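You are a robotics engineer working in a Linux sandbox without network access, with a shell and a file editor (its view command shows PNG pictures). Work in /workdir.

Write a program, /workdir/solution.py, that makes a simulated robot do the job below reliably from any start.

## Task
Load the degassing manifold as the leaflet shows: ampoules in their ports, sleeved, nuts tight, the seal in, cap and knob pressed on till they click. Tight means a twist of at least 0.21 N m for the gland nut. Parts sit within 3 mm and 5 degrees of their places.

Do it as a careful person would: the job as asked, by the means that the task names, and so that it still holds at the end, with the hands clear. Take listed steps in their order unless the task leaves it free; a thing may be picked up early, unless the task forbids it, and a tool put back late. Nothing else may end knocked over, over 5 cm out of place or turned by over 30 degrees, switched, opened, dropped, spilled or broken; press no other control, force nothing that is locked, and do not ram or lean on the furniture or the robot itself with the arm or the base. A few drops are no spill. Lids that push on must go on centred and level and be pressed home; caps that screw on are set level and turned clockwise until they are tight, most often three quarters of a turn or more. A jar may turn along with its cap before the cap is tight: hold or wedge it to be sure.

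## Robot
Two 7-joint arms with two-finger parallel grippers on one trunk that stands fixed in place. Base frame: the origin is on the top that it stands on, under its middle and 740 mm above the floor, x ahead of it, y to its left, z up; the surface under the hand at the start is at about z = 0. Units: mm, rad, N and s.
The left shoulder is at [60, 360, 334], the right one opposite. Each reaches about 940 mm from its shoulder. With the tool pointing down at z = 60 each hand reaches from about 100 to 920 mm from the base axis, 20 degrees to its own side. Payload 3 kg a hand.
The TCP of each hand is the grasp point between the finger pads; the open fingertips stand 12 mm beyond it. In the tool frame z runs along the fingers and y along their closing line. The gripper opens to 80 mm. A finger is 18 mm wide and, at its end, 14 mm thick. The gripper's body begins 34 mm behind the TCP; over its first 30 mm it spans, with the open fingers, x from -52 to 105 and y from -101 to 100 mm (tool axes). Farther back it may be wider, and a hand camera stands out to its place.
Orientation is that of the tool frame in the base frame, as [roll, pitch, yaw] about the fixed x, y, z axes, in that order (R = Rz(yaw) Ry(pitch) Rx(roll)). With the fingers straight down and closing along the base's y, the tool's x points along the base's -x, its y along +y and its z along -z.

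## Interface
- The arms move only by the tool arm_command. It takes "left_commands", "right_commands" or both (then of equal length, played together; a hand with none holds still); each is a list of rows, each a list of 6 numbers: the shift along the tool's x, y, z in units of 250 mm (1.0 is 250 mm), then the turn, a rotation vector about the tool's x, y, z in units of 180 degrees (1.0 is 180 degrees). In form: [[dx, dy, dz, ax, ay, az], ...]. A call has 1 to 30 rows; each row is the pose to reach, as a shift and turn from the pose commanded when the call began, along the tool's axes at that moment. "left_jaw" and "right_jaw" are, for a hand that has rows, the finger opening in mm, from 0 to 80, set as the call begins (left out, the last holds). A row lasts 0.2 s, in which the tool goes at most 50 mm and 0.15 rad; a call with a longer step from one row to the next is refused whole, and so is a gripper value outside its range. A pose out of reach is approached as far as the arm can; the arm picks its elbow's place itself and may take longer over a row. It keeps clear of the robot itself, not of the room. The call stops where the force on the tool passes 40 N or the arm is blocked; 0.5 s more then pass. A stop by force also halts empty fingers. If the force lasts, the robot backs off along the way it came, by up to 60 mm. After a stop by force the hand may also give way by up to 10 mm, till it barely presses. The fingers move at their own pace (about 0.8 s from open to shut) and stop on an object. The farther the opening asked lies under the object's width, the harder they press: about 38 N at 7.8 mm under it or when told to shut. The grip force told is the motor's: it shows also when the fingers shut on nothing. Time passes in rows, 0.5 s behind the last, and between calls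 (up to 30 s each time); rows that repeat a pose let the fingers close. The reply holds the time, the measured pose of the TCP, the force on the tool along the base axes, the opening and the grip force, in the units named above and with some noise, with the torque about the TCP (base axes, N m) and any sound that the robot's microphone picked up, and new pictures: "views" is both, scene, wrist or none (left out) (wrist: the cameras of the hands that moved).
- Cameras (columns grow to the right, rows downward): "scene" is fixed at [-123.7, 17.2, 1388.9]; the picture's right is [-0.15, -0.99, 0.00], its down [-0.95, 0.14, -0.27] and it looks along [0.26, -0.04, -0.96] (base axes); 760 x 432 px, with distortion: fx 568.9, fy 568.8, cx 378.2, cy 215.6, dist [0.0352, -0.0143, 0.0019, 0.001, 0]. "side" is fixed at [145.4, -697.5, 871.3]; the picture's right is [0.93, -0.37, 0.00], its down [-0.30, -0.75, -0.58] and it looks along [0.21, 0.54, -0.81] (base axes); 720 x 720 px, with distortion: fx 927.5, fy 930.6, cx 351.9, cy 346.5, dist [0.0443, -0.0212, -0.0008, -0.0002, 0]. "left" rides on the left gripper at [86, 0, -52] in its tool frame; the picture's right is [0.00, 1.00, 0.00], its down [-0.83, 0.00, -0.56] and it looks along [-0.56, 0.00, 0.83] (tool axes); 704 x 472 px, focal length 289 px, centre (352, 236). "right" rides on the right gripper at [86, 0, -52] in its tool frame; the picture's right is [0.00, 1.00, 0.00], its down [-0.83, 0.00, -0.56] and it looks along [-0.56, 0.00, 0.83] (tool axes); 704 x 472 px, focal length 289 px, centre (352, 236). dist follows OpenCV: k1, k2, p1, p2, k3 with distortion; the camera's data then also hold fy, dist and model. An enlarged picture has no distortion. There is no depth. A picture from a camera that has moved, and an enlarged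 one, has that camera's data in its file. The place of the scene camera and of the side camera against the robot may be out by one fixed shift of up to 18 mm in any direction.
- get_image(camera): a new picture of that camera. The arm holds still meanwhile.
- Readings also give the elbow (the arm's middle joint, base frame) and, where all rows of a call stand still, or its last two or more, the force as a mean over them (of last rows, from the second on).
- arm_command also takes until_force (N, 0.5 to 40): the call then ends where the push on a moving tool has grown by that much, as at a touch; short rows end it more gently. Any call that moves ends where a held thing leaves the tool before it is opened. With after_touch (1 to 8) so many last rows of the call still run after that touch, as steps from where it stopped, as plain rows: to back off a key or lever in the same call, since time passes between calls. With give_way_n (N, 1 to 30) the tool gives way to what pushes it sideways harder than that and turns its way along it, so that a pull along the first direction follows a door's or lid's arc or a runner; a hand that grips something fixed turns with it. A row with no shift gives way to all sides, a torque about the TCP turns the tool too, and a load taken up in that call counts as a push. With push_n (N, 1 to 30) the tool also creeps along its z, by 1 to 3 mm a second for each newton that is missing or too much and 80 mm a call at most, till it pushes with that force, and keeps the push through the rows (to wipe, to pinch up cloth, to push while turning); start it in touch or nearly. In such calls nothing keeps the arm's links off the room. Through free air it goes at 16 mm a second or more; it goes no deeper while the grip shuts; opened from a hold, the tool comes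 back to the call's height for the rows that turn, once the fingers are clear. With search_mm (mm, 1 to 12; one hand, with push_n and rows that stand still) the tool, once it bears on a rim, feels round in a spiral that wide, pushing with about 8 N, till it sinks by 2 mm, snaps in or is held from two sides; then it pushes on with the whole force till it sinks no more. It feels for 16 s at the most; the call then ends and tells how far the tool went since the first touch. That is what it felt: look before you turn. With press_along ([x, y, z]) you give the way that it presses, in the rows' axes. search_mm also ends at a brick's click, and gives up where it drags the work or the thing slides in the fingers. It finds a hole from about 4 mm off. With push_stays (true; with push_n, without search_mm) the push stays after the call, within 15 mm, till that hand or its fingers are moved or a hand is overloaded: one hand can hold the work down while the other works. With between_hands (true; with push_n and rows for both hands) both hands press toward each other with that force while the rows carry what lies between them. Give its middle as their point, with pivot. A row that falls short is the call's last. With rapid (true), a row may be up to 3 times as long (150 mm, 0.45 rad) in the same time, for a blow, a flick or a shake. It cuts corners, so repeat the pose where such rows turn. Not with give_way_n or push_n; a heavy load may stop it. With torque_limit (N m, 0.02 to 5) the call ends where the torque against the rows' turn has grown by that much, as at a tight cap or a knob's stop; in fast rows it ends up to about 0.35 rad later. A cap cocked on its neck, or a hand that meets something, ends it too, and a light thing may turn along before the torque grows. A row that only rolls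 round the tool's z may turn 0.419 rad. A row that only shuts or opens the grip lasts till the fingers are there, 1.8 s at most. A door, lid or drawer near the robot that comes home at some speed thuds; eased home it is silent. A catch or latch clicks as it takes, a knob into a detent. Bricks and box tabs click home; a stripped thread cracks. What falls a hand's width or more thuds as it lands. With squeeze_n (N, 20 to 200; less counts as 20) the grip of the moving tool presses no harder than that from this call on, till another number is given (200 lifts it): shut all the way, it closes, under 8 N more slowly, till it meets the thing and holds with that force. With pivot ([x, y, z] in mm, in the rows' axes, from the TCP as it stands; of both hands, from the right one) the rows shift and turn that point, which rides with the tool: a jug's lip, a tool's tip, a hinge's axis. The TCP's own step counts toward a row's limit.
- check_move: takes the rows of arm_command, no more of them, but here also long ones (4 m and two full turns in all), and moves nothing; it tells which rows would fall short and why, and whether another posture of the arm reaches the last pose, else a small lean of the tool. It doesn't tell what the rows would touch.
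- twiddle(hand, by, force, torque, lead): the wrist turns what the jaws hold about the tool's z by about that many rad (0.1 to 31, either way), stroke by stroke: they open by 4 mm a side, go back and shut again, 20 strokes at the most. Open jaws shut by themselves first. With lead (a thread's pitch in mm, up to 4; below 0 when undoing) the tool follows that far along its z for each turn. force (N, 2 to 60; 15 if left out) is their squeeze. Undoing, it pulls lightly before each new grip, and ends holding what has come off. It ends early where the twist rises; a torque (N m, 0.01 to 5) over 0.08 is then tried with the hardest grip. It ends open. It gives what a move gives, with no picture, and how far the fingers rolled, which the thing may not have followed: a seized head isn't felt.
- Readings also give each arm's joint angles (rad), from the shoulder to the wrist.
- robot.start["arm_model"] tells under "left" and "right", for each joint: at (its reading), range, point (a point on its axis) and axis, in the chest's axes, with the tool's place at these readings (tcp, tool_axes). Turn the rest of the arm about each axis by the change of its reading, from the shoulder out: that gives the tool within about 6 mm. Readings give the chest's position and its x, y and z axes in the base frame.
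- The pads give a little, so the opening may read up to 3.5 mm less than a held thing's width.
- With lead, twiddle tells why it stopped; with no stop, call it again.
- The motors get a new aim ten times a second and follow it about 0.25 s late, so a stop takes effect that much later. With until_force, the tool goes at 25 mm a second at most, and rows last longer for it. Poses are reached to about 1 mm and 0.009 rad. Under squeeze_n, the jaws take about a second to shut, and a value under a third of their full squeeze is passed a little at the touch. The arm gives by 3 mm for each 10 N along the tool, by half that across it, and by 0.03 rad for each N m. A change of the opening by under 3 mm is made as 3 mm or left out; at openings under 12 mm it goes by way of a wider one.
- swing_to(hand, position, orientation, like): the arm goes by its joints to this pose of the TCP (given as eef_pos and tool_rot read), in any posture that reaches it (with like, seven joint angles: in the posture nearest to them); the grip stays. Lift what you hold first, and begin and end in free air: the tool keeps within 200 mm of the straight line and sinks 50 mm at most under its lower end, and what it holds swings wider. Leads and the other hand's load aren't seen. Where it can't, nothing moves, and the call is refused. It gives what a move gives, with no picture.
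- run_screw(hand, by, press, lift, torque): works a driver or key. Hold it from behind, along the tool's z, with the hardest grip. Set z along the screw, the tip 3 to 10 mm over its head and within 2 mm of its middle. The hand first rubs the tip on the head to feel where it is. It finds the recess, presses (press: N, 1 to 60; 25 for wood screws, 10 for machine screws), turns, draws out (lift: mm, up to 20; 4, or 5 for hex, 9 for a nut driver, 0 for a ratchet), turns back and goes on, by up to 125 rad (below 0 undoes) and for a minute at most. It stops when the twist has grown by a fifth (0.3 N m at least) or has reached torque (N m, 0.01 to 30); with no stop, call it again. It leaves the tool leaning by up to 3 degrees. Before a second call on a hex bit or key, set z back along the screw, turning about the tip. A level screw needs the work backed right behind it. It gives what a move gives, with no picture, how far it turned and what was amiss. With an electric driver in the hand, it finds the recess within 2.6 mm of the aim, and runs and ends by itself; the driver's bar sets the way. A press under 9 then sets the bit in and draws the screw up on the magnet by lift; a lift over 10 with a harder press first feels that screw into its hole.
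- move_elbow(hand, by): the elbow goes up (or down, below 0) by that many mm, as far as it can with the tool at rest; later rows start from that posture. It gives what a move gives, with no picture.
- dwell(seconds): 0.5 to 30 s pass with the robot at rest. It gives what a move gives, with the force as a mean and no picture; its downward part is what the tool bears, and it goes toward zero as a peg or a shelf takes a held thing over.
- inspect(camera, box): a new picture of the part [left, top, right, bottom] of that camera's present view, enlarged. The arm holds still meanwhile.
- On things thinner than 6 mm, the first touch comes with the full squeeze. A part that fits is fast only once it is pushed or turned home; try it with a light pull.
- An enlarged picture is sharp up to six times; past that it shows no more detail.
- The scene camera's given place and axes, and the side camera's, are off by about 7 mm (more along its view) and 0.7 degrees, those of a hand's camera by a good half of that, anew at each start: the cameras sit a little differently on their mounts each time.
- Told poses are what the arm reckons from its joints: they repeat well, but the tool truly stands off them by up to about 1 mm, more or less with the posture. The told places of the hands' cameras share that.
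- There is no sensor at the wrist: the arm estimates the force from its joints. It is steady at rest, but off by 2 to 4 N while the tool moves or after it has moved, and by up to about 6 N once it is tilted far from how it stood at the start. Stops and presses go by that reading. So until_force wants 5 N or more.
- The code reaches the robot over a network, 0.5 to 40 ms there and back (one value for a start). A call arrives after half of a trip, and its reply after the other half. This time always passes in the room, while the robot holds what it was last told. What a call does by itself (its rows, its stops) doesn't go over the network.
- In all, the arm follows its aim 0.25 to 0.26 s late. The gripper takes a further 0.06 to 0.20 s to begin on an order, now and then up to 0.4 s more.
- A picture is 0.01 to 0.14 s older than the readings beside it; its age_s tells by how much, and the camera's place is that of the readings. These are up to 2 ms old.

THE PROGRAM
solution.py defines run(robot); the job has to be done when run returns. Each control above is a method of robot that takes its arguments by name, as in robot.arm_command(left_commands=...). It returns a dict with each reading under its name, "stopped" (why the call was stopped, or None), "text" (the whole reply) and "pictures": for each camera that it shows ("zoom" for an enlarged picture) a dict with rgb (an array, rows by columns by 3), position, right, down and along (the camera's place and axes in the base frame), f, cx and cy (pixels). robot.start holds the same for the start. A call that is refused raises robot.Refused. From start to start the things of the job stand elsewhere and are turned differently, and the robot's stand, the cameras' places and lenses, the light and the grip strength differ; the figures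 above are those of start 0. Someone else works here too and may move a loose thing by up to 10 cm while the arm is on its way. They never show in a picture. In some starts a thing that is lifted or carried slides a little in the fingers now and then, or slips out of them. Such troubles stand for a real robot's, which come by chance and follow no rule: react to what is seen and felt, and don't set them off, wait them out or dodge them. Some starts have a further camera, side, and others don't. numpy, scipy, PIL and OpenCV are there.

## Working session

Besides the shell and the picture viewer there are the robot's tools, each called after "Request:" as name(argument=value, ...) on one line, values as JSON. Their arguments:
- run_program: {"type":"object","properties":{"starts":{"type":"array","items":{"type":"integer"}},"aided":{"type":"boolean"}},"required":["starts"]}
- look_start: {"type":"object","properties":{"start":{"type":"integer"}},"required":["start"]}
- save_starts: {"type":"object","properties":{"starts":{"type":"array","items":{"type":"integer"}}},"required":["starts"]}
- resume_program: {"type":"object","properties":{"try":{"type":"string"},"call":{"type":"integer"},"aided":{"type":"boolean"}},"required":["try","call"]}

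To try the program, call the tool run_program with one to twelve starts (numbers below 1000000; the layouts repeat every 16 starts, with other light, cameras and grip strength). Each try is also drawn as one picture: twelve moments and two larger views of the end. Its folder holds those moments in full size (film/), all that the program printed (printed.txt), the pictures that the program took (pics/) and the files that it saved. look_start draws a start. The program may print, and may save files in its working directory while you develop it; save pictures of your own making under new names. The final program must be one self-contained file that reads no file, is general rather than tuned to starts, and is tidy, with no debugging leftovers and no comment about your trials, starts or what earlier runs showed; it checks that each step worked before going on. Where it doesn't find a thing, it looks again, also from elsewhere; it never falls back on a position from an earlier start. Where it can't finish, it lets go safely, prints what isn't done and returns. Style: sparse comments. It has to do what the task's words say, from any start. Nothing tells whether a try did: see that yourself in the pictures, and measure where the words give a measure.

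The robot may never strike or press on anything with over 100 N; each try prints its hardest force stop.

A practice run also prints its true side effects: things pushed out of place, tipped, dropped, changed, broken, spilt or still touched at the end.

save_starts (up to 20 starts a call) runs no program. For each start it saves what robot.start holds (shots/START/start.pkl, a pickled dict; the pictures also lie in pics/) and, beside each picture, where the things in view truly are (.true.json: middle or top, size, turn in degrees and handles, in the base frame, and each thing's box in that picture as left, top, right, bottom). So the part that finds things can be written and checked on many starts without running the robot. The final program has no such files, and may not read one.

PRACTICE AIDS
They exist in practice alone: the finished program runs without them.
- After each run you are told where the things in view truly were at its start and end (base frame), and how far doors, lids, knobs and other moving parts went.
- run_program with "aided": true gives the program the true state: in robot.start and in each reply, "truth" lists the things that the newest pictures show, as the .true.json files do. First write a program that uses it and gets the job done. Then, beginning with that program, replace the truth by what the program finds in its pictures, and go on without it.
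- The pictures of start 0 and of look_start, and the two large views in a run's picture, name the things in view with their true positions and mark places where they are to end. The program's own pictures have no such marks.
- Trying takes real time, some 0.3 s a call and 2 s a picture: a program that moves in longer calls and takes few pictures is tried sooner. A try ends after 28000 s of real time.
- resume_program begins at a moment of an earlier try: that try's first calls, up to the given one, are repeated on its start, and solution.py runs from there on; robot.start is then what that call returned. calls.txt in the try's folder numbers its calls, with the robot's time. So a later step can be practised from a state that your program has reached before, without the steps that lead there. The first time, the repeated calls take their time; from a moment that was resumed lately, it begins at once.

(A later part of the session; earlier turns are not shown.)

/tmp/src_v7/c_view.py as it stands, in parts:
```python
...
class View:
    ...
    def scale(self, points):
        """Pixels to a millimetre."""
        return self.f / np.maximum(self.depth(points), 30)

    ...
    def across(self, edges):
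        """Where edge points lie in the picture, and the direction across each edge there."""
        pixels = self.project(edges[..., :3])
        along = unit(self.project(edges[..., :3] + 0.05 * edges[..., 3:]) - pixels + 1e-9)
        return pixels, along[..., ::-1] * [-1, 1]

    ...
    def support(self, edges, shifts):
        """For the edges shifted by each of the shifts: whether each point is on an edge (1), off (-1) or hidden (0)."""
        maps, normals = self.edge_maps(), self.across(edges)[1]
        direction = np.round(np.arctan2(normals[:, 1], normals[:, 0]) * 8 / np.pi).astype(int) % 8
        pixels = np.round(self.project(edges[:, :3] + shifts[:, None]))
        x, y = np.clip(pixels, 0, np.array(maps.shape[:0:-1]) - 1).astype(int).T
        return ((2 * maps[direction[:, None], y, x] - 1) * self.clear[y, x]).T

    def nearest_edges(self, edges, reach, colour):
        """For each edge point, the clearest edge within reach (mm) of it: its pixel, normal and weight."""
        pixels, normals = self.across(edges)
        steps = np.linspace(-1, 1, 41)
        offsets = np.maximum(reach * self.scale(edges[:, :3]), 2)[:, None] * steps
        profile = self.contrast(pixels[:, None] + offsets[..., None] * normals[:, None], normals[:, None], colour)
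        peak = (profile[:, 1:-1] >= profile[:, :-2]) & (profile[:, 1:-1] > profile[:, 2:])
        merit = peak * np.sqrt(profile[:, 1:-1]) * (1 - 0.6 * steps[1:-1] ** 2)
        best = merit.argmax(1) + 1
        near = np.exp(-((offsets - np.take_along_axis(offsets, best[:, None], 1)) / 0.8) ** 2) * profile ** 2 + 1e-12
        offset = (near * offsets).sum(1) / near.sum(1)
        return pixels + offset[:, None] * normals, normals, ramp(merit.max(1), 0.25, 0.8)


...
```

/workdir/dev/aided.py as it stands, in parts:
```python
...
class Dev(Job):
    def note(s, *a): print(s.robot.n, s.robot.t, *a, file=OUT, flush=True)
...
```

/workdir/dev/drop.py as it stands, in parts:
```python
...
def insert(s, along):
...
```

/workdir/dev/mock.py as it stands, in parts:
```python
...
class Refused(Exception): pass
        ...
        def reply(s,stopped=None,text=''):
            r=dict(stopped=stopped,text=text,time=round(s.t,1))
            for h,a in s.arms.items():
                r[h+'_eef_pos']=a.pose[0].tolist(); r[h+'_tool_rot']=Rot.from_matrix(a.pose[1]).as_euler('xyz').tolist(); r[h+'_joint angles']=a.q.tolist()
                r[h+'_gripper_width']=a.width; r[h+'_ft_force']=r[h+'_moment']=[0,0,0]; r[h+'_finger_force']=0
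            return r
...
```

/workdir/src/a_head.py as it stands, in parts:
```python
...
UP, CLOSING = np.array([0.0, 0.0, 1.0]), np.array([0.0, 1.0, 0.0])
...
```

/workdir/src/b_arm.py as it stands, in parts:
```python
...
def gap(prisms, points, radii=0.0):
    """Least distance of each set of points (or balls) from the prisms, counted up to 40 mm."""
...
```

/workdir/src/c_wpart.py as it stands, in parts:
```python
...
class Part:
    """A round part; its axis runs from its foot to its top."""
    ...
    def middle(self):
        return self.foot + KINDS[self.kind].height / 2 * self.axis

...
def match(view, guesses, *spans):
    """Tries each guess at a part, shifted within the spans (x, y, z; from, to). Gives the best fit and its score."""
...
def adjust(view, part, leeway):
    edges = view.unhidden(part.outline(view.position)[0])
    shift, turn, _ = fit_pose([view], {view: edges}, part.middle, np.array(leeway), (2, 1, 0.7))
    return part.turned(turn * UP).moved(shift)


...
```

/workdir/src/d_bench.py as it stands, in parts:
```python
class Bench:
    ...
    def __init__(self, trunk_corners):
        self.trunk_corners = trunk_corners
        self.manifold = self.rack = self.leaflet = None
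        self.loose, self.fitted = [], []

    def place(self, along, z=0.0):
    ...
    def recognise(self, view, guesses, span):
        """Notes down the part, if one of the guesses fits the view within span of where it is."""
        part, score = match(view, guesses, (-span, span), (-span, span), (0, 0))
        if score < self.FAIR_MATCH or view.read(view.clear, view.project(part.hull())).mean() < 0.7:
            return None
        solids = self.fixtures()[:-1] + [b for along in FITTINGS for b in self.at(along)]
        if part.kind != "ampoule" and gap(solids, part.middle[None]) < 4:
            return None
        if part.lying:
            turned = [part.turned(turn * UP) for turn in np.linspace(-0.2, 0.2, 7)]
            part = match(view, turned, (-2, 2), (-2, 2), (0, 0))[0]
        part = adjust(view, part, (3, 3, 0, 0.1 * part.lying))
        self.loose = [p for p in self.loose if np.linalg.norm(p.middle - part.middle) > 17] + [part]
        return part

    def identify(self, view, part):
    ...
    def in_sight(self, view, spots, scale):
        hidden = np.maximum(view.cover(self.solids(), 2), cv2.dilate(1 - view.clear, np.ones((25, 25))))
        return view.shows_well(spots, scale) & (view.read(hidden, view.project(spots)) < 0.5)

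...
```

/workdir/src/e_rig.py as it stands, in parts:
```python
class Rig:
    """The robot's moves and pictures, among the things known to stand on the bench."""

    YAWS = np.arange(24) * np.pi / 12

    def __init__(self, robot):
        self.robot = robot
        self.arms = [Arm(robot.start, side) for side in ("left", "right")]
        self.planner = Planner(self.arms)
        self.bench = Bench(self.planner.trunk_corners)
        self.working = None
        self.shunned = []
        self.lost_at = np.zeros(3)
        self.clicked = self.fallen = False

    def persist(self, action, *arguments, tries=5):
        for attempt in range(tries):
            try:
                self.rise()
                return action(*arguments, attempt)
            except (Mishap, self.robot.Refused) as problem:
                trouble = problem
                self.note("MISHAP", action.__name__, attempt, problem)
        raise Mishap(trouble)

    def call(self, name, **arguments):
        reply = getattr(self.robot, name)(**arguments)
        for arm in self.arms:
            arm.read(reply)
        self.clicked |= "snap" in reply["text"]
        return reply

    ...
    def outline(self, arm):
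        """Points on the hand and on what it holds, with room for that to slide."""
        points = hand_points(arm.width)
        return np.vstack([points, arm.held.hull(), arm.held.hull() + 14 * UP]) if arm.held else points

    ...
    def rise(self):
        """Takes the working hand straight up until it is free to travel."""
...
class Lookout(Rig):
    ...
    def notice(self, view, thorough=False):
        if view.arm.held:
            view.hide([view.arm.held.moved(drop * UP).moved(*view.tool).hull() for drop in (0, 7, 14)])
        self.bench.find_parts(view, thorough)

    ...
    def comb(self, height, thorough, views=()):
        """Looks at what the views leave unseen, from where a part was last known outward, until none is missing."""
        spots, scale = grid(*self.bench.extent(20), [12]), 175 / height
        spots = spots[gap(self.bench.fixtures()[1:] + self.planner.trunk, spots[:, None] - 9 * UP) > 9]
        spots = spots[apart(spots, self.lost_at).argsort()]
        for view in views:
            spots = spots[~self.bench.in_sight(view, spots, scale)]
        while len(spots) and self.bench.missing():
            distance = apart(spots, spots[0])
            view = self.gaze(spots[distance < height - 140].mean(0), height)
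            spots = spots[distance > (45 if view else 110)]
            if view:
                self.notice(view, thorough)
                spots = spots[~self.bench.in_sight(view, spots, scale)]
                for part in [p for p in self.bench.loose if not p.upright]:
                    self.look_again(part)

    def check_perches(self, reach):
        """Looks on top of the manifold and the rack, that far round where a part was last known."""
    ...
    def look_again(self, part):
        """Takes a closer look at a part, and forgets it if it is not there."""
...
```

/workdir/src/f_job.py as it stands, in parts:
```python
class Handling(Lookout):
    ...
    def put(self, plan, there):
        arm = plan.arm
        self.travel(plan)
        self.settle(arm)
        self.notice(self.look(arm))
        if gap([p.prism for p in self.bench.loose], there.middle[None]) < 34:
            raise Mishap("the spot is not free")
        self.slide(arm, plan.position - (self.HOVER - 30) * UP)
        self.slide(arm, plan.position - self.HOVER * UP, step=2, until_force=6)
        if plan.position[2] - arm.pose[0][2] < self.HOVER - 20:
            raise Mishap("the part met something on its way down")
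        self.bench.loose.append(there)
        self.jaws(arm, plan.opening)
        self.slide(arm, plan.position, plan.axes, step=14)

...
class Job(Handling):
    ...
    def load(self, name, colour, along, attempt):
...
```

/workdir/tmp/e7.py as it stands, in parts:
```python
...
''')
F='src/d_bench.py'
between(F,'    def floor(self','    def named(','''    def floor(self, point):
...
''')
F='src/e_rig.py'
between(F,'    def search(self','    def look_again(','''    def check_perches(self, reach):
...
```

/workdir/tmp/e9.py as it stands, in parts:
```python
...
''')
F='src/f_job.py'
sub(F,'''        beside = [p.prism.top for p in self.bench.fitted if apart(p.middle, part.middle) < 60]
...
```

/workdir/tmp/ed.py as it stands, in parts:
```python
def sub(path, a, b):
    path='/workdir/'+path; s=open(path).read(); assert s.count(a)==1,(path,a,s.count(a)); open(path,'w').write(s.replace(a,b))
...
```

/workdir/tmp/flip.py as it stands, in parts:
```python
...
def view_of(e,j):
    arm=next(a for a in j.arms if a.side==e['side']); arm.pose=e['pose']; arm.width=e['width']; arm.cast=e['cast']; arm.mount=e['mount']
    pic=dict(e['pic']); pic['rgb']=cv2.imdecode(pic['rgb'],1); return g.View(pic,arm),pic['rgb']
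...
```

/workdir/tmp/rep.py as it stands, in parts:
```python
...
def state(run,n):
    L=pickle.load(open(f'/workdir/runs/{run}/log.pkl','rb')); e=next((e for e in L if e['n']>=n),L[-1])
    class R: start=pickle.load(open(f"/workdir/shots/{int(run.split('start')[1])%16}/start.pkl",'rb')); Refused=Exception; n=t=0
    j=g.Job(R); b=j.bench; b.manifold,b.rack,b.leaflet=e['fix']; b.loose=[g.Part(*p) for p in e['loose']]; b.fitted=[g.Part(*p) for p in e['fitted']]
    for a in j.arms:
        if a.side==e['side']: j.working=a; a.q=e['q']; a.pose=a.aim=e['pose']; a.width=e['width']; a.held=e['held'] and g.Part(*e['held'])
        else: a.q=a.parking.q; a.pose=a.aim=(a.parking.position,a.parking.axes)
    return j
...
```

```bash
cd /workdir && cat > tmp/ph3.py <<'E'
import sys,glob; sys.path.insert(0,'/workdir/tmp')
from flip import *
rows=pickle.load(open('/workdir/tmp/ph2.pkl','rb')); out=[]; cur=None
for run,n,by,p,s,truth in rows:
    if run!=cur: L=pickle.load(open(f'/workdir/runs/{run}/log.pkl','rb')); j=state(run,100); cur=run
    e=next(e for e in L if e['n']==n); v,rgb=view_of(e,j); p=g.Part(*p)
    T=[t for t in (truth or []) if max(t['size'])<70 and 'ampoule' not in t['name']]
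    d=min([np.linalg.norm(np.array(t['centre'])-p.middle) for t in T],default=99)
    edges=p.outline(v.position)[0]; sup=v.support(edges,np.zeros((1,3)))[0]; px,nr=v.across(edges)
    dr=np.round(np.arctan2(nr[:,1],nr[:,0])*8/np.pi).astype(int)%8
    # dedupe
    sc=v.scale(p.middle); cell=np.c_[np.round(px/(1.5*sc)),dr]; _,i=np.unique(cell,axis=0,return_index=True)
    on=(sup+1)/2*(abs(sup)>0)
    S=(nr.T*on)@nr; S0=nr.T@nr
    import scipy.linalg as sl
    ev=sl.eigh(S,S0+1e-6*np.eye(2),eigvals_only=True)
    ang=2*np.arctan2(nr[:,1],nr[:,0])
    out.append((run,n,by,p,s,d,sup.sum()/(len(edges)/2+50),sup[i].sum()/(len(i)/2+50),ev[0],np.linalg.eigvalsh(S)[0],sc,len(edges),len(i)))
real=[o for o in out if o[5]<6]; ph=[o for o in out if o[5]>=12]
print(len(real),len(ph))
for k,name in ((4,'score'),(6,'shape'),(7,'dedupe'),(8,'ev'),(9,'mineig')):
    print(name,'real',np.percentile([o[k] for o in real],[0,2,5,10,25,50]).round(2),'ph',np.percentile([o[k] for o in ph],[25,50,75,90,95,100]).round(2))
for o in sorted(ph,key=lambda o:-o[8])[:25]: print(*o[:4],np.round(o[4:],2))
print()
for o in sorted(real,key=lambda o:o[8])[:15]: print(*o[:4],np.round(o[4:],2))
E
time python3 tmp/ph3.py
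```

```text
243 407
score real [0.48 0.62 0.68 0.76 0.91 1.06] ph [0.57 0.62 0.77 0.9  0.95 1.26]
shape real [0.35 0.43 0.52 0.58 0.73 0.87] ph [0.38 0.44 0.58 0.71 0.75 1.07]
dedupe real [0.13 0.26 0.36 0.41 0.51 0.64] ph [0.03 0.12 0.29 0.38 0.44 0.97]
ev real [0.48 0.54 0.59 0.64 0.74 0.83] ph [0.08 0.19 0.28 0.52 0.7  1.  ]
mineig real [ 8.38  9.98 11.17 13.56 15.38 17.8 ] ph [ 1.57  3.72  5.28 12.52 19.63 55.12]
050_start11 927 gaze <blue cap [356.  225.3  20. ] [ 0.  0. -1.]> [  1.26  99.     1.07   0.97   1.    55.12   1.09 114.    94.  ]
050_start22 2218 gaze <orange knob [ 315.5 -314.9   32.9] [ 0.01  0.78 -0.62]> [  1.23  12.38   1.03   0.94   0.97  54.88   1.19 115.    97.  ]
050_start3 3122 gaze <orange knob [ 365.  -115.6   16.5] [-0.39 -0.19  0.9 ]> [ 0.88 28.19  0.68  0.58  0.96 20.83  1.25 56.   45.  ]
050_start11 933 gaze <blue cap [356.3 225.5  20. ] [ 0.  0. -1.]> [  1.03  99.     0.83   0.69   0.89  41.51   1.72 106.    84.  ]
050_start21 322 gaze <brass nut [385.2 204.5  26. ] [-0.78 -0.01 -0.62]> [  1.09  46.2    0.9    0.76   0.88  26.77   1.05 123.    90.  ]
050_start22 2027 gaze <brass nut [392.8 -96.8  15. ] [-0.15 -0.99  0.  ]> [  1.03  61.86   0.85   0.59   0.85  21.07   0.98 124.    82.  ]
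050_start8 1578 gaze <white sleeve [453.2  89.3  36. ] [-0.01  1.    0.  ]> [  0.97 121.06   0.78   0.44   0.85  18.13   1.69 114.    59.  ]
050_start11 740 approach <brass nut [ 186.1 -100.1   23. ] [ 0.  0. -1.]> [  0.93  99.     0.76   0.75   0.83  47.98   2.09 122.   113.  ]
050_start22 405 gaze <white sleeve [374.8 -43.3  14.3] [-0.43  0.01  0.9 ]> [  0.92  32.48   0.74   0.66   0.83  42.2    1.11 113.    97.  ]
050_start8 1656 gaze <white sleeve [454.6  99.5  17. ] [-1.    0.02  0.  ]> [  0.83 126.57   0.7    0.43   0.81  18.07   1.63 113.    69.  ]
050_start3 2503 gaze <orange knob [ 385.7 -120.8   11.7] [-0.67 -0.41  0.62]> [ 0.72 42.33  0.52  0.46  0.77 15.3   1.02 56.   50.  ]
050_start22 1235 gaze <brass nut [350.9 -90.2  25. ] [ 0.98 -0.22  0.  ]> [  0.81  34.65   0.61   0.62   0.77  39.36   1.57 123.   119.  ]
050_start3 2713 gaze <orange knob [ 369.  -153.8    6.5] [ 0.38 -0.21  0.9 ]> [ 0.63 47.05  0.44  0.44  0.75 21.57  1.33 56.   56.  ]
050_start3 2975 gaze <orange knob [ 372.2 -146.3    6.5] [ 0.34 -0.27  0.9 ]> [ 0.71 45.15  0.51  0.5   0.75 21.49  0.96 56.   55.  ]
050_start8 671 gaze <brass nut [307.1  70.2  16.5] [ 0.38 -0.22  0.9 ]> [  0.9   28.5    0.72   0.62   0.73  40.95   1.16 115.    91.  ]
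050_start3 634 gaze <brass nut [303.7  23.9  36. ] [ 0.78 -0.07 -0.62]> [ 0.49 28.79  0.44  0.43  0.73 15.98  1.14 62.   61.  ]
050_start3 3246 gaze <orange knob [ 381.9 -139.5    6.5] [ 0.37 -0.24  0.9 ]> [ 0.71 49.18  0.51  0.5   0.73 20.09  1.24 56.   55.  ]
050_start22 1707 gaze <brass nut [376.1 -83.5  26. ] [ 0.69  0.37 -0.62]> [  0.76  57.25   0.56   0.43   0.72  35.99   0.99 123.   101.  ]
050_start22 1497 gaze <brass nut [373.7 -84.8  25. ] [-1.    0.07  0.  ]> [  0.78  37.55   0.59   0.56   0.71  42.42   1.01 123.   116.  ]
050_start3 3288 gaze <orange knob [ 372.5 -102.2    6.5] [0.24 0.36 0.9 ]> [ 0.7  51.19  0.5   0.5   0.71 19.85  1.61 56.   56.  ]
050_start3 613 gaze <brass nut [ 263.5 -297.9   15. ] [-0.9   0.44  0.  ]> [  0.55  30.25   0.52   0.38   0.71  22.38   0.94 124.   104.  ]
050_start8 1284 gaze <blue cap [361.4 -48.3  28. ] [-0.86  0.5   0.  ]> [  0.55  39.34   0.5    0.44   0.7   16.55   1.06 120.    84.  ]
050_start3 759 gaze <white sleeve [ 316.9 -159.2   17.8] [-0.78  0.01  0.62]> [  0.84 121.65   0.64   0.24   0.7   12.54   1.61 113.    60.  ]
050_start22 1880 gaze <brass nut [ 397.7 -105.6   15. ] [0.27 0.96 0.  ]> [  0.85  69.42   0.65   0.65   0.69  31.2    1.25 123.   123.  ]
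050_start21 506 gaze <brass nut [308.2 181.5  15. ] [0.05 1.   0.  ]> [  0.8   54.44   0.6    0.6    0.68  31.94   1.32 124.   122.  ]

050_start3 3077 gaze <white sleeve [301.3  23.2  20. ] [1.   0.02 0.  ]> [  1.05   0.75   0.85   0.46   0.48   8.52   1.85 113.    56.  ]
050_start3 2420 gaze <white sleeve [300.8  22.7  20. ] [1.   0.02 0.  ]> [  0.67   1.2    0.52   0.2    0.5   10.77   1.82 113.    68.  ]
050_start3 3449 gaze <white sleeve [301.3  22.8  20. ] [1. 0. 0.]> [  1.04   0.75   0.86   0.47   0.5    8.88   1.85 113.    58.  ]
050_start3 3397 gaze <white sleeve [301.  24.  20.] [ 1.   -0.03  0.  ]> [  0.8    1.3    0.61   0.4    0.52  11.51   1.84 113.    72.  ]
050_start3 3039 gaze <white sleeve [313.6  22.3  20. ] [-1.   -0.02  0.  ]> [  0.98   0.92   0.78   0.41   0.52   9.07   1.84 113.    58.  ]
050_start3 3085 gaze <white sleeve [301.6  23.3  20. ] [1.   0.01 0.  ]> [  1.06   0.53   0.86   0.46   0.54   9.39   1.81 113.    53.  ]
050_start4 569 approach <brass nut [399.8  56.3  15. ] [ 0.25 -0.97  0.  ]> [  0.53   3.73   0.45   0.13   0.55  15.08   2.03 123.    72.  ]
050_start3 3005 gaze <white sleeve [312.9  22.   20. ] [-1.  0.  0.]> [  0.68   1.47   0.48   0.23   0.56  13.68   1.86 113.    81.  ]
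050_start3 2020 gaze <white sleeve [301.7  23.2  20. ] [1.   0.01 0.  ]> [  0.98   0.37   0.79   0.44   0.57  10.1    1.86 113.    62.  ]
050_start3 2901 gaze <white sleeve [301.7  23.1  20. ] [1.   0.01 0.  ]> [  1.03   0.36   0.84   0.48   0.58  10.37   1.85 113.    61.  ]
050_start3 2339 approach <white sleeve [313.8  21.7  20. ] [-1.   -0.01  0.  ]> [ 0.66  1.34  0.53  0.44  0.58  8.38  1.43 52.   44.  ]
050_start4 586 approach <brass nut [404.8  42.   27.2] [-0.43 -0.01 -0.9 ]> [  0.48   1.47   0.37   0.36   0.58  31.01   2.04 123.   118.  ]
050_start3 3051 gaze <white sleeve [313.3  23.4  20. ] [-1.   -0.01  0.  ]> [  1.07   0.81   0.88   0.51   0.59  10.09   1.85 113.    57.  ]
050_start3 2875 gaze <white sleeve [301.8  23.1  20. ] [1.   0.02 0.  ]> [  1.06   0.37   0.84   0.43   0.59  10.54   1.85 113.    55.  ]
050_start3 2861 gaze <white sleeve [302.7  23.1  20. ] [1.   0.01 0.  ]> [  0.76   0.74   0.58   0.48   0.6   16.65   1.96 113.    90.  ]
real	0m48.516s
user	0m53.222s
sys	0m2.356s
```

```bash
cd /workdir && sed -i 's/on=(sup+1)\/2\*(abs(sup)>0)/on=1.0*(sup>0)/' tmp/ph3.py && python3 tmp/ph3.py | head -6; cat src/b_arm.py
```

```text
243 407
score real [0.48 0.62 0.68 0.76 0.91 1.06] ph [0.57 0.62 0.77 0.9  0.95 1.26]
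shape real [0.35 0.43 0.52 0.58 0.73 0.87] ph [0.38 0.44 0.58 0.71 0.75 1.07]
dedupe real [0.13 0.26 0.36 0.41 0.51 0.64] ph [0.03 0.12 0.29 0.38 0.44 0.97]
ev real [0.48 0.53 0.58 0.64 0.74 0.83] ph [0.08 0.19 0.28 0.52 0.69 1.  ]
mineig real [ 8.38  9.98 10.93 13.61 15.45 17.68] ph [ 1.55  3.71  5.43 12.34 19.3  55.12]
# Upright solid: a rectangle widened by radius; slope leans its front face back.
Prism = namedtuple("Prism", "x y top radius half_x half_y yaw slope bottom", defaults=(0, 0, 0, 0, -999))
# How an arm stands at the start of a straight move, and how far down that leads.
Plan = namedtuple("Plan", "cost arm q position axes opening drop", defaults=(None, 0))
# Room that the hand keeps from things and over the bench.
TRAVEL, WORK = (12, 34), (2, 1)


def gap(prisms, points, radii=0.0):
    """Least distance of each set of points (or balls) from the prisms, counted up to 40 mm."""
    radii = np.broadcast_to(radii, points.shape[:-1])
    least = np.full(points.shape[:-1], 40.0)
    for b in prisms:
        dx, dy, z = points[..., 0] - b.x, points[..., 1] - b.y, points[..., 2]
        reach = radii + b.radius + np.hypot(b.half_x, b.half_y) + 40
        near = (z - radii < b.top + 40) & (abs(dx) < reach) & (abs(dy) < reach)
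        dx, dy, z = dx[near], dy[near], z[near]
        u, v = dx * np.cos(b.yaw) + dy * np.sin(b.yaw), dy * np.cos(b.yaw) - dx * np.sin(b.yaw)
        u = np.maximum(u - b.half_x, (b.slope * z - u - b.half_x) / np.hypot(1, b.slope))
        v = abs(v) - b.half_y
        side = np.hypot(np.maximum(u, 0), np.maximum(v, 0)) + np.minimum(np.maximum(u, v), 0) - b.radius
        end = np.maximum(z - b.top, b.bottom - z)
        distance = np.hypot(np.maximum(side, 0), np.maximum(end, 0))
        inside = np.minimum(np.maximum(side, end), 0)
        least[near] = np.minimum(least[near], distance + inside - radii[near])
    return least.min(-1)


def hand_points(opening):
    """Points on the gripper's outside, in the tool frame."""
    half, flanks = opening / 2, grid([-1, 1], np.linspace(-96, 96, 9), [-62, -103])
    flanks[:, 0] *= 27 - abs(flanks[:, 1]) / 11
    return np.vstack([
        flanks,
        grid([-18, -6, 6, 18], np.linspace(-94, 94, 17), [-34]),
        grid([-22, 22], np.linspace(-48, 48, 9), [-48]),
        grid([-18, 0, 18], [-101, 101], [-45, -70]),
        grid([-52, -30], [-16, 0, 16], [-44, -79]),
        grid([-11, 0, 11], [-13, 0, 13], [-11, 11]) @ spin([0, -0.6, 0]).T + [91, 0, -67],
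        [[45, 0, -82], [65, 0, -74]],
        grid([-9, 0, 9], [-half, half], [12, 2, -8]),
        grid([-6, 6], [-half - 14, half + 14], [12]),
        grid([-9, 0, 9], [-half - 14, half + 14], [8, -8]),
        grid([-11, 11], [-half - 26, half + 26], [-24]),
    ])


def balls(a, b, radius, count):
    return np.c_[np.linspace(a, b, count), np.full(count, radius)]


class Arm:
    """One arm's kinematics and shape, and what it was last told."""

    def __init__(self, start, side):
        model, chest = start["arm_model"][side], np.array(start["chest position"])
        self.side, self.sign = side, 1 if side == "left" else -1
        self.zero = np.array(model["at"])
        self.low, self.high = np.array(model["range"]).T
        self.points, self.axes = model["point"] + chest, unit(np.array(model["axis"]))
        self.tcp = model["tcp"] + chest
        self.tool = Rotation.from_matrix(np.transpose(model["tool_axes"])).as_matrix()
        self.shoulder, _, upper, elbow, wrist, _, flange = self.points
        s, a, z = self.shoulder, self.axes, self.tool[:, 2]
        fore, plate = a[4] * np.sign(a[4] @ (wrist - elbow)), -self.sign * a[5]
        hand = np.vstack([balls([0, -70, -70], [0, 70, -70], 42, 5), [[93, 0, -65, 20], [0, 0, -10, 30]]])
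        hand[:, :3] = hand[:, :3] @ self.tool.T + self.tcp
        links = [
            (0, balls(s - 72 * a[1], s + 72 * a[1], 60, 5)),
            (2, balls(s, upper - 60 * unit(upper - s), 60, 6)),
            (3, balls(elbow - 56 * a[3], elbow + 56 * a[3], 58, 3)),
            (4, balls(wrist - 310 * fore, wrist - 170 * fore, 58, 4)),
            (4, balls(wrist - 150 * fore + 45 * plate, wrist + 78 * plate, 52, 4)),
            (5, balls(wrist, flange - 107 * z, 50, 3)),
            (5, balls(flange - 145 * z, flange - 30 * z, 46, 4)),
            (6, hand),
        ]
        self.link = np.concatenate([[k] * len(b) for k, b in links])
        self.centres, self.radii = np.hsplit(np.vstack([b for _, b in links]), [3])
        self.radii = self.radii[:, 0]
        self.read(start)
        self.aim = self.pose
        self.mount, self.cast = np.zeros(6), np.ones(3)
        self.held, self.trail = None, []
        position, axes = np.array([[370.0, 330 * self.sign, 550]]), tool_axes(np.zeros(1))
        q = self.solve(position, axes, self.seeds(position, axes, False)[1][:1], 30)[0]
        self.parking = Plan(0, self, q[0], position[0], axes[0])

    def read(self, reply):
        value = lambda name: np.array(reply[f"{self.side}_{name}"], float)
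        self.q, self.width = value("joint angles"), float(value("gripper_width"))
        self.pose = value("eef_pos"), Rotation.from_euler("xyz", value("tool_rot")).as_matrix()

    def frames(self, q):
        turn, shift, turns, shifts = np.eye(3), np.zeros(3), [], []
        for axis, point, angle in zip(self.axes, self.points, (q - self.zero).T):
            k, angle = np.cross(np.eye(3), axis), angle[:, None, None]
            joint = np.eye(3) + np.sin(angle) * k + (1 - np.cos(angle)) * (k @ k)
            shift = shift + (turn @ (point - joint @ point)[..., None])[..., 0]
            turn = turn @ joint
            turns.append(turn)
            shifts.append(shift)
        return np.stack(turns, 1), np.stack(shifts, 1)

    def forward(self, q):
        turns, shifts = self.frames(q)
        return turns[:, 6] @ self.tcp + shifts[:, 6], turns[:, 6] @ self.tool

    def shape(self, q):
        turns, shifts = self.frames(q)
        return (turns[:, self.link] @ self.centres[..., None])[..., 0] + shifts[:, self.link]

    def solve(self, position, axes, q, rounds):
        """Postures for the given tool poses, from the postures q, and which of them were found."""
        middle = (self.low + self.high) / 2
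        for _ in range(rounds):
            turns, shifts = self.frames(q)
            tcp = turns[:, 6] @ self.tcp + shifts[:, 6]
            twist = Rotation.from_matrix(axes @ (turns[:, 6] @ self.tool).transpose(0, 2, 1)).as_rotvec()
            error = np.c_[(position - tcp) / 300, twist]
            about = (turns @ self.axes[..., None])[..., 0]
            pivots = (turns @ self.points[..., None])[..., 0] + shifts
            jacobian = np.concatenate([np.cross(about, tcp[:, None] - pivots) / 300, about], 2)
            normal = jacobian.transpose(0, 2, 1) @ jacobian + 3e-4 * np.eye(6)
            step = (jacobian @ np.linalg.solve(normal, error[..., None]))[..., 0]
            q = middle + wrap(q + step / np.maximum(1, abs(step).max(1, keepdims=True) / 0.4) - middle)
            q[:, 3] = np.maximum(q[:, 3], 0.52)
        return q, abs(error).max(1) < 2e-3

    def seeds(self, position, axes, unusual):
        """Starting postures for each tool pose: the plain one, or many with the elbow and wrist turned."""
        if unusual:
            low, high = [-1.7, -0.3, 0, 1.5, -3, -0.5, 0], [1.7, 1.3, 1, 2.9, 3, 2, 0]
            q = np.random.default_rng(0).uniform(low, high, (40, 7))
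            q[:, 2] = -q[:, 0] * (0.5 + q[:, 2] / 2)
        else:
            q = np.array([[-0.7 * turn, 0.3, turn, 2, 0, 0.8, 0] for turn in (0, -0.5, 0.5)])
        index = np.repeat(np.arange(len(axes)), len(q))
        q = np.tile(q, (len(axes), 1))
        out = position[index] - self.shoulder
        q[:, 0] += self.axes[0, 2] * np.arctan2(out[:, 1], out[:, 0])
        rest = self.forward(q)[1].transpose(0, 2, 1) @ axes[index]
        roll = np.arctan2(rest[:, 1, 0] - rest[:, 0, 1], rest[:, 0, 0] + rest[:, 1, 1])
        q[:, 6] = roll * np.sign(self.axes[6] @ self.tool[:, 2])
        return index, q

    def freedom(self, q):
        return np.minimum(q - self.low, self.high - q).min(-1)


class Planner:
    """Chooses postures and ways that keep the arms off the bench's things and each other."""

    def __init__(self, arms):
        self.arms = arms
        self.trunk = [Prism(0, 0, 60, 52), Prism(-15, 0, 130, 50), Prism(-40, 0, 2000, 45)]
        self.trunk_corners = [np.vstack([ring(45, 0), ring(45, 330)])]
        for arm in arms:
            x, y, _ = arm.shoulder
            self.trunk += [Prism(x, y, 148, 105.5, bottom=28), Prism(x, y, 280, 86), Prism(-16, y, 30, 0, 84, 98)]
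            column = np.vstack([ring(70, 0, y), ring(70, 330, y)]) + [x, 0, 0]
            self.trunk_corners += [grid([-100, 68], [y - 98, y + 98], [0, 30]), column]

    def hand_room(self, position, axes, points, things, margins):
        points = points @ axes.transpose(0, 2, 1) + position[:, None]
        room = np.minimum(gap(things, points) - margins[0], gap(self.trunk, points))
        height = points[..., 2].min(1) - margins[1]
        return np.where(height > 0, room, np.minimum(room, height))

    def arm_room(self, arm, q, things, other_parked=False):
        def between(a, mine, b, theirs):
            distance = np.linalg.norm(a[:, :, None] - b[:, None], axis=-1) - mine[:, None] - theirs
            return distance.min((1, 2))

        other = next(a for a in self.arms if a is not arm)
        beside = other.shape((other.parking.q if other_parked else other.q)[None])
        centres, link, radii = arm.shape(q), arm.link, arm.radii
        outer, hand, inner = (link >= 3) & (link < 6), link == 6, link < 3
        return np.minimum.reduce([
            gap(things, centres[:, outer], radii[outer]) - 12,
            gap(self.trunk, centres[:, outer], radii[outer]),
            (centres[:, outer, 2] - radii[outer]).min(1) - 15,
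            between(centres[:, link > 0], radii[link > 0], beside, other.radii) - (12 if other_parked else 22),
            between(centres[:, link > 4], radii[link > 4], centres[:, inner], radii[inner]) - 15,
            between(centres[:, hand], radii[hand], centres[:, link == 4][:, :5], radii[link == 4][:5]) - 5,
        ])

    def options(self, arm, path, axes, opening, things, spared=(), unusual=False):
        """Plans, best first, for a straight path (positions by orientation) that starts in free air.

        Along the path the hand may come close to the things, and the spared ones don't count."""
        others, points = [b for b in things if b not in spared], hand_points(opening)
        room = self.hand_room(path[0], axes, points, things, TRAVEL)
        for position in path[1:]:
            room = np.minimum(room, self.hand_room(position, axes, points, others, WORK))
        path, axes, room = path[:, room > 0], axes[room > 0], room[room > 0]
        if not len(axes):
            return []
        index, q = arm.seeds(path[0], axes, unusual)
        first, cost = q, 4 / (room[index] + 1.5)
        for step, position in enumerate(path):
            q, found = arm.solve(position[index], axes[index], q, 8 if step else 30)
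            first = first if step else q
            keep = found & (arm.freedom(q) > 0.07)
            if not keep.any():
                return []
            index, q, first, cost = index[keep], q[keep], first[keep], cost[keep]
            slack = self.arm_room(arm, q, things, other_parked=True)
            strain = np.maximum(0, np.c_[0.45 - arm.freedom(q), 0.9 - q[:, 3], 0.6 - abs(q[:, 5])]) @ [6, 3, 4]
            cost = cost + (strain + 0.06 * np.maximum(0, 20 - slack)) / len(path) + np.where(slack > 0, 0, np.inf)
        cost += 0.3 * abs(first - arm.q).max(1) + 0.4 * abs(first[:, [2, 4]]).sum(1) + 0.1 * abs(first[:, 6] + 0.8)
        return [Plan(cost[i], arm, first[i], path[0, index[i]], axes[index[i]], opening, np.ptp(path[:, index[i], 2]))
                for i in np.argsort(cost) if np.isfinite(cost[i])]

    def room(self, arm, q, points, things, margins):
        return np.minimum(self.hand_room(*arm.forward(q), points, things, margins), self.arm_room(arm, q, things))

    def stops(self, arm, goal):
        """Postures that a way from the present one to goal may lead through."""
        between = np.linspace(arm.q, goal, 5)
        position, axes = arm.forward(between)
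        position[1:4] = np.linspace(position[0], position[4], 5)[1:4]
        inward = level(arm.shoulder - position)
        stops = [arm.solve(position + lift * UP + pull * inward, axes, between, 15)[0]
                 for lift in (0, 20, 50, 130, 260) for pull in (-120, 0, 120)]
        hubs = grid([arm.q[0], goal[0], -0.3], [-0.5, 0], [0], [2.3], [0], [1.2], [arm.q[6], goal[6]])
        scatter = np.repeat(between, 8, 0) + np.random.default_rng(0).normal(0, 0.35, (40, 7))
        stops = np.vstack(stops + [hubs, scatter] + arm.trail[-4:])
        return stops[arm.freedom(stops) > 0.08]

    def way(self, arm, goal, points, things, refused):
        """The postures to swing through, ending with goal."""
        def clear(a, b):
            if any(abs(np.r_[a, b] - pair).max() < 0.1 for pair in refused):
                return False
            q = np.linspace(a, b, int(abs(b - a).max() / 0.03) + 3)
            tcp = arm.forward(q)[0]
            if np.linalg.norm(tcp - np.linspace(tcp[0], tcp[-1], len(q)), axis=1).max() > 170:
                return False
            if tcp[:, 2].min() < min(tcp[0, 2], tcp[-1, 2]) - 40:
                return False
            room = self.room(arm, q, points, things, TRAVEL)
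            tight_ends = [min(room[i], 0) - 1 + 30 * abs(q - q[i]).max(1) for i in (0, -1)]
            return (room >= np.minimum(0, np.minimum(*tight_ends))).all()

        if clear(arm.q, goal):
            return [goal]
        stops = self.stops(arm, goal)
        nodes = np.vstack([arm.q, goal, stops[self.room(arm, stops, points, things, TRAVEL) > 2]])
        change = abs(nodes[:, None] - nodes)
        tilt = 1 + arm.forward(nodes)[1][:, 2, 2]
        time = 1 + change.max(2) + 0.3 * change.sum(2) + 4 * tilt
        checked = set()
        for _ in range(900):
            before = dijkstra(time, indices=0, return_predecessors=True)[1]
            if before[1] < 0:
                break
            route = [1]
            while route[0]:
                route.insert(0, before[route[0]])
            for leg in zip(route, route[1:]):
                if leg not in checked and not clear(*nodes[list(leg)]):
                    time[leg] = 0
                    break
                checked.add(leg)
            else:
                return list(nodes[route[1:]])
        raise Mishap("there is no clear way for the arm")
```

```bash
cd /workdir && cat > tmp/e1.py <<'E'
from ed import *
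sub('src/c_view.py','''    def nearest_edges(self, edges, reach, colour):''','''    def pinned(self, edges):
        """Whether the edges are found in more than one direction."""
        normals = self.across(edges)[1][self.support(edges, np.zeros((1, 3)))[0] > 0]
        return np.linalg.eigvalsh(normals.T @ normals)[0] > 7

    def nearest_edges(self, edges, reach, colour):''')
sub('src/d_bench.py','''        self.loose, self.fitted = [], []
''','''        self.loose, self.fitted, self.last_axis = [], [], {}
''')
sub('src/d_bench.py','''            part = match(view, turned, (-2, 2), (-2, 2), (0, 0))[0]
        part = adjust(view, part, (3, 3, 0, 0.1 * part.lying))
        self.loose = [p for p in self.loose if np.linalg.norm(p.middle - part.middle) > 17] + [part]
        return part
''','''            part, score = match(view, turned, (-2, 2), (-2, 2), (0, 0))
            if not view.pinned(part.outline(view.position)[0]):
                return None
            # From the side, its two ends look much alike.
            if part.axis @ self.last_axis.get(part.kind, UP) < -0.8:
                flipped, other = match(view, [part.flipped], (-2, 2), (-2, 2), (0, 0))
                part = flipped if other > score - 0.15 else part
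        return self.add(adjust(view, part, (3, 3, 0, 0.1 * part.lying)))

    def add(self, part):
        self.loose = [p for p in self.loose if np.linalg.norm(p.middle - part.middle) > 17] + [part]
        if part.lying:
            self.last_axis[part.kind] = part.axis
        return part
''')
sub('src/d_bench.py','self.last_axis.get(part.kind, UP)','self.last_axis.get(part.kind, part.axis)')
sub('src/f_job.py','''        self.bench.loose.append(there)
''','''        self.bench.add(there)
''')
sub('src/e_rig.py','''            if view:
                self.notice(view, thorough)
                spots = spots[~self.bench.in_sight(view, spots, scale)]
                for part in [p for p in self.bench.loose if not p.upright]:
                    self.look_again(part)
''','''            if view:
                known = [p.prism for p in self.bench.loose]
                self.notice(view, thorough)
                spots = spots[~self.bench.in_sight(view, spots, scale)]
                for part in [p for p in self.bench.loose if not p.upright and gap(known, p.middle[None]) > 0]:
                    self.look_again(part)
''')
sub('src/e_rig.py','''    YAWS = np.arange(24) * np.pi / 12
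''','''    YAWS = np.arange(24) * np.pi / 12
    PATIENCE = 1800
''')
sub('src/e_rig.py','''        self.robot = robot
''','''        self.robot, self.time = robot, robot.start["time"]
''')
sub('src/e_rig.py','''        for attempt in range(tries):
            try:
                self.rise()
                return action(*arguments, attempt)
            except (Mishap, self.robot.Refused) as problem:
                trouble = problem
                self.note("MISHAP", action.__name__, attempt, problem)
''','''        deadline = self.time + self.PATIENCE
        for attempt in range(tries):
            try:
                self.rise()
                return action(*arguments, attempt)
            except (Mishap, self.robot.Refused) as problem:
                trouble = problem
                self.note("MISHAP", action.__name__, attempt, problem)
            if self.time > deadline:
                break
''')
sub('src/e_rig.py','''        self.clicked |= "snap" in reply["text"]
''','''        self.time = reply["time"]
        self.clicked |= "snap" in reply["text"]
''')
E
cd tmp && python3 e1.py && cd .. && bash dev/build.sh log && cat dev/mock.py | head -120; python3 -c "
import pickle; s=pickle.load(open('shots/0/start.pkl','rb')); print(s.keys(), s['time'])"
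```

```text
1791 solution.py
"""Kinematic mock with perfect sight. usage: mock.py mode starts...; mode: n plain, t random troubles"""
import sys,os,pickle,copy,time,numpy as np,types
sys.path.insert(0,'/workdir/tmp'); sys.path.insert(0,'/workdir/dev'); from truth import truth
from logs import kind_of,MS
from scipy.spatial.transform import Rotation as Rot
class Refused(Exception): pass
def make(n,mode):
    G={}; exec(compile(open(os.environ.get('SOL','/workdir/solution.py')).read(),'solution.py','exec'),G); g=types.SimpleNamespace(**G); UP=g.UP; rng=np.random.default_rng(n); TT=truth(n%16)
    P=[g.Part(kind_of(t),g.KINDS[kind_of(t)].colour or t['name'].split()[0],np.r_[t['centre'][:2],0.],UP) for t in TT if kind_of(t)]
    M=np.r_[MS[n%16],0.]; L=next(t for t in TT if 'leaflet' in t['name']); yaw=np.radians(L['yaw']+90)
    world=g.Bench([]); world.manifold,world.rack,world.leaflet=M,M+[120,0,0],np.r_[g.placed([-96,0,0],[*L['centre'][:2],yaw])[:2],yaw]; world.loose=P
    def drop(p,around,spread,keep):
        for _ in range(500):
            a=rng.uniform(0,6.28); spot=around*[1,1,0]+rng.uniform(.3,1)*spread*np.array([np.cos(a),np.sin(a),0])
            if g.gap(world.things()+[g.Prism(0,0,99,50),g.Prism(-16,360,99,0,84,98),g.Prism(-16,-360,99,0,84,98)],spot[None]+3*UP)>g.KINDS[p.kind].radius+keep and spot[0]>60: break
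        return p.resting(spot)
    class Mock:
        def __init__(s):
            s.Refused=Refused; s.start=pickle.load(open(f'/workdir/shots/{n%16}/start.pkl','rb'))
            s.arms={h:g.Arm(s.start,h) for h in('left','right')}; s.t=0; s.held={}; s.events=[]
        def reply(s,stopped=None,text=''):
            r=dict(stopped=stopped,text=text,time=round(s.t,1))
            for h,a in s.arms.items():
                r[h+'_eef_pos']=a.pose[0].tolist(); r[h+'_tool_rot']=Rot.from_matrix(a.pose[1]).as_euler('xyz').tolist(); r[h+'_joint angles']=a.q.tolist()
                r[h+'_gripper_width']=a.width; r[h+'_ft_force']=r[h+'_moment']=[0,0,0]; r[h+'_finger_force']=0
            return r
        def dwell(s,seconds): return s.reply()
        def swing_to(s,hand,position,orientation,like):
            a=s.arms[hand]; s.t+=1+1.3*abs(a.q-like).max(); old=a.pose[0]; a.q=np.array(like); a.pose=np.array(position),Rot.from_euler('xyz',orientation).as_matrix()
            if mode=='t' and hand in s.held and s.held[hand].kind!='ampoule' and rng.random()<.08:
                p=s.held.pop(hand); a.width=0; b=rng.uniform(0,6.28); k=rng.random()
                p=g.replace(p,axis=UP if k<.2 or p.kind=='seal' else -UP if k<.45 else np.array([np.cos(b),np.sin(b),0]))
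                world.loose.append(drop(p,(old+position)/2,80,3)); s.events.append(('drop',world.loose[-1])); return s.reply('left the tool','left the tool')
            near=[p for p in world.loose if p.kind!='ampoule' and np.linalg.norm(p.middle-position)<80]
            if mode=='t' and near and hand not in s.held and rng.random()<.1:
                world.loose.remove(near[0]); world.loose.append(drop(near[0],near[0].middle,100,10)); s.events.append(('move',world.loose[-1]))
            return s.reply()
        def arm_command(s,**k):
            h='left' if 'left_commands' in k else 'right'; a=s.arms[h]; rows=np.array(k[h+'_commands']); assert len(rows)<=30
            d=np.diff(np.vstack([np.zeros(6),rows]),axis=0); assert np.linalg.norm(d[:,:3],axis=1).max()*250<=50.01,'step'
            assert np.linalg.norm(d[:,3:],axis=1).max()*np.pi<=(0.419 if not abs(d[:,:5]).any() else 0.15),'turn'
            p,R=a.pose; s.t+=0.5+0.2*len(rows)
            if h+'_jaw' in k:
                old=a.width; a.width=k[h+'_jaw']; assert 0<=a.width<=80
                if h in s.held:
                    t=s.held.pop(h).moved(p,R); (world.fitted if t.middle[2]>40 else world.loose).append(t if t.middle[2]>40 else t.resting(t.middle*[1,1,0]))
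                if a.width==0:
                    for t in world.loose+world.fitted:
                        m=(t.middle-p)@R
                        if (abs(m)<[11,old/2,19]).all() and (t in world.loose or t.kind=='nut'):
                            (world.loose if t in world.loose else world.fitted).remove(t); t=t.moved(-p).moved(0,R.T); s.held[h]=t.moved(-t.middle*[0,1,0]); a.width=t.width(np.array([0,1,0])); break
            for r in rows:
                pose=p+R@r[:3]*250,R@Rot.from_rotvec(r[3:]*np.pi).as_matrix()
                q,ok=a.solve(pose[0][None],pose[1][None],a.q[None],8)
                if not ok[0] or a.freedom(q[0])<0: return s.reply(None,'out of reach')
                a.q=q[0]; a.pose=pose
            if 'torque_limit' in k: a.width=59.9-a.width if a.width!=30 else 29.4
            return s.reply(None,'snap' if k.get('until_force',0) in(22,32) else '')
        def get_image(s,camera): return dict(pictures={camera:dict(s.start['pictures'][camera],rgb=np.full((4,4,3),90,np.uint8)+np.arange(4,dtype=np.uint8)[:,None]*np.arange(4,dtype=np.uint8)[:,None,None])},text='',stopped=None)
        def inspect(s,camera,box): r=s.get_image(camera); r['pictures']={'zoom':r['pictures'][camera]}; return r
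    B=g.Bench
    def ff(b,v): b.manifold,b.rack,b.leaflet=world.manifold,world.rack,world.leaflet; return True
    def sees(v,p): return np.linalg.norm((p.middle-v.position)[:2])<max(v.position[2],130)*(1.5 if v.position[2]>380 else .9)
    def fp(b,v,thorough=False):
        known=[p for p in b.loose if sees(v,p)]; b.loose=[p for p in b.loose if p not in known]
        for p in world.loose:
            if sees(v,p) and (p.upright or thorough or any(np.linalg.norm(p.middle-k.middle)<10 for k in known)) and all(np.linalg.norm(p.middle-k.middle)>12 for k in b.loose): b.loose.append(g.replace(p))
    def rec(b,v,guesses,span):
        for p in world.loose:
            if np.linalg.norm(p.middle-guesses[0].middle)<span+8 and p.kind in [x.kind for x in guesses]:
                b.loose=[k for k in b.loose if np.linalg.norm(k.middle-p.middle)>17]+[g.replace(p)]; return b.loose[-1]
    B.in_sight=lambda b,v,spots,scale: np.linalg.norm((spots-v.position)[:,:2],axis=1)<max(v.position[2],130)*(1.4 if v.position[2]>380 else .8)
    B.find_fixtures=ff; B.refine_fixtures=lambda *a:None; B.fit_mount=lambda *a:np.zeros(6); B.find_parts=fp; B.recognise=rec; B.find_place=lambda b,v,along,h:b.place(along)
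    G['seen_in_hand']=lambda v,h:h; G['match']=lambda v,p,*a:(p[0],1)
    return G,Mock(),world
if __name__=='__main__':
  for n in map(int,sys.argv[2:]):
    os.makedirs(f'/tmp/mock/{n}',exist_ok=True); os.chdir(f'/tmp/mock/{n}')
    G,m,w=make(n,sys.argv[1]); t=time.time(); G['run'](m)
    o=open('out.txt').read(); print(n,len(w.fitted)==15,'sim',round(m.t),'cpu',round(time.time()-t),'mishaps',o.count('MISHAP'),'gazes',o.count('gaze'),'free',o.count(' free '),'sweep',o.count(' sweep '),'events',len(m.events),flush=True)
dict_keys(['stopped', 'text', 'time', 'left_eef_pos', 'left_tool_rot', 'left_ft_force', 'left_moment', 'left_gripper_width', 'left_finger_force', 'left_joint angles', 'left_elbow', 'right_eef_pos', 'right_tool_rot', 'right_ft_force', 'right_moment', 'right_gripper_width', 'right_finger_force', 'right_joint angles', 'right_elbow', 'chest position', 'chest axes', 'pictures', 'arm_model']) 0.0
```

```bash
cd /workdir && cp -r src /tmp/src_v8 && (OMP_NUM_THREADS=1 timeout 500 python3 dev/mock.py n 2 9 10 0 5 > /tmp/m1.txt 2>&1 & OMP_NUM_THREADS=1 timeout 500 python3 dev/mock.py t 18 25 26 3 > /tmp/m2.txt 2>&1; wait); cat /tmp/m1.txt /tmp/m2.txt
```

```text
Not done: green ampoule, red ampoule, yellow ampoule, blue ampoule, white sleeve, white sleeve, white sleeve, white sleeve, brass nut, brass nut, brass nut, brass nut, brown seal, blue cap, orange knob (it cannot find the sleeve)
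2 False sim 568 cpu 162 mishaps 0 gazes 98 free 0 sweep 0 events 0
9 True sim 732 cpu 56 mishaps 1 gazes 0 free 6 sweep 0 events 0
10 True sim 944 cpu 76 mishaps 1 gazes 0 free 9 sweep 0 events 0
0 True sim 785 cpu 33 mishaps 0 gazes 0 free 3 sweep 0 events 0
5 True sim 628 cpu 34 mishaps 0 gazes 0 free 2 sweep 0 events 0
Not done: green ampoule, red ampoule, yellow ampoule, blue ampoule, white sleeve, white sleeve, white sleeve, white sleeve, brass nut, brass nut, brass nut, brass nut, brown seal, blue cap, orange knob (it cannot find the sleeve)
18 False sim 618 cpu 165 mishaps 0 gazes 98 free 0 sweep 0 events 0
Not done: white sleeve, brass nut, brass nut, brass nut, brass nut, brown seal, blue cap, orange knob (the sleeve could not be taken)
25 False sim 1409 cpu 182 mishaps 20 gazes 25 free 17 sweep 0 events 13
Not done: brass nut, brown seal, blue cap, orange knob (the nut was lost)
26 False sim 1624 cpu 122 mishaps 28 gazes 14 free 16 sweep 0 events 8
```

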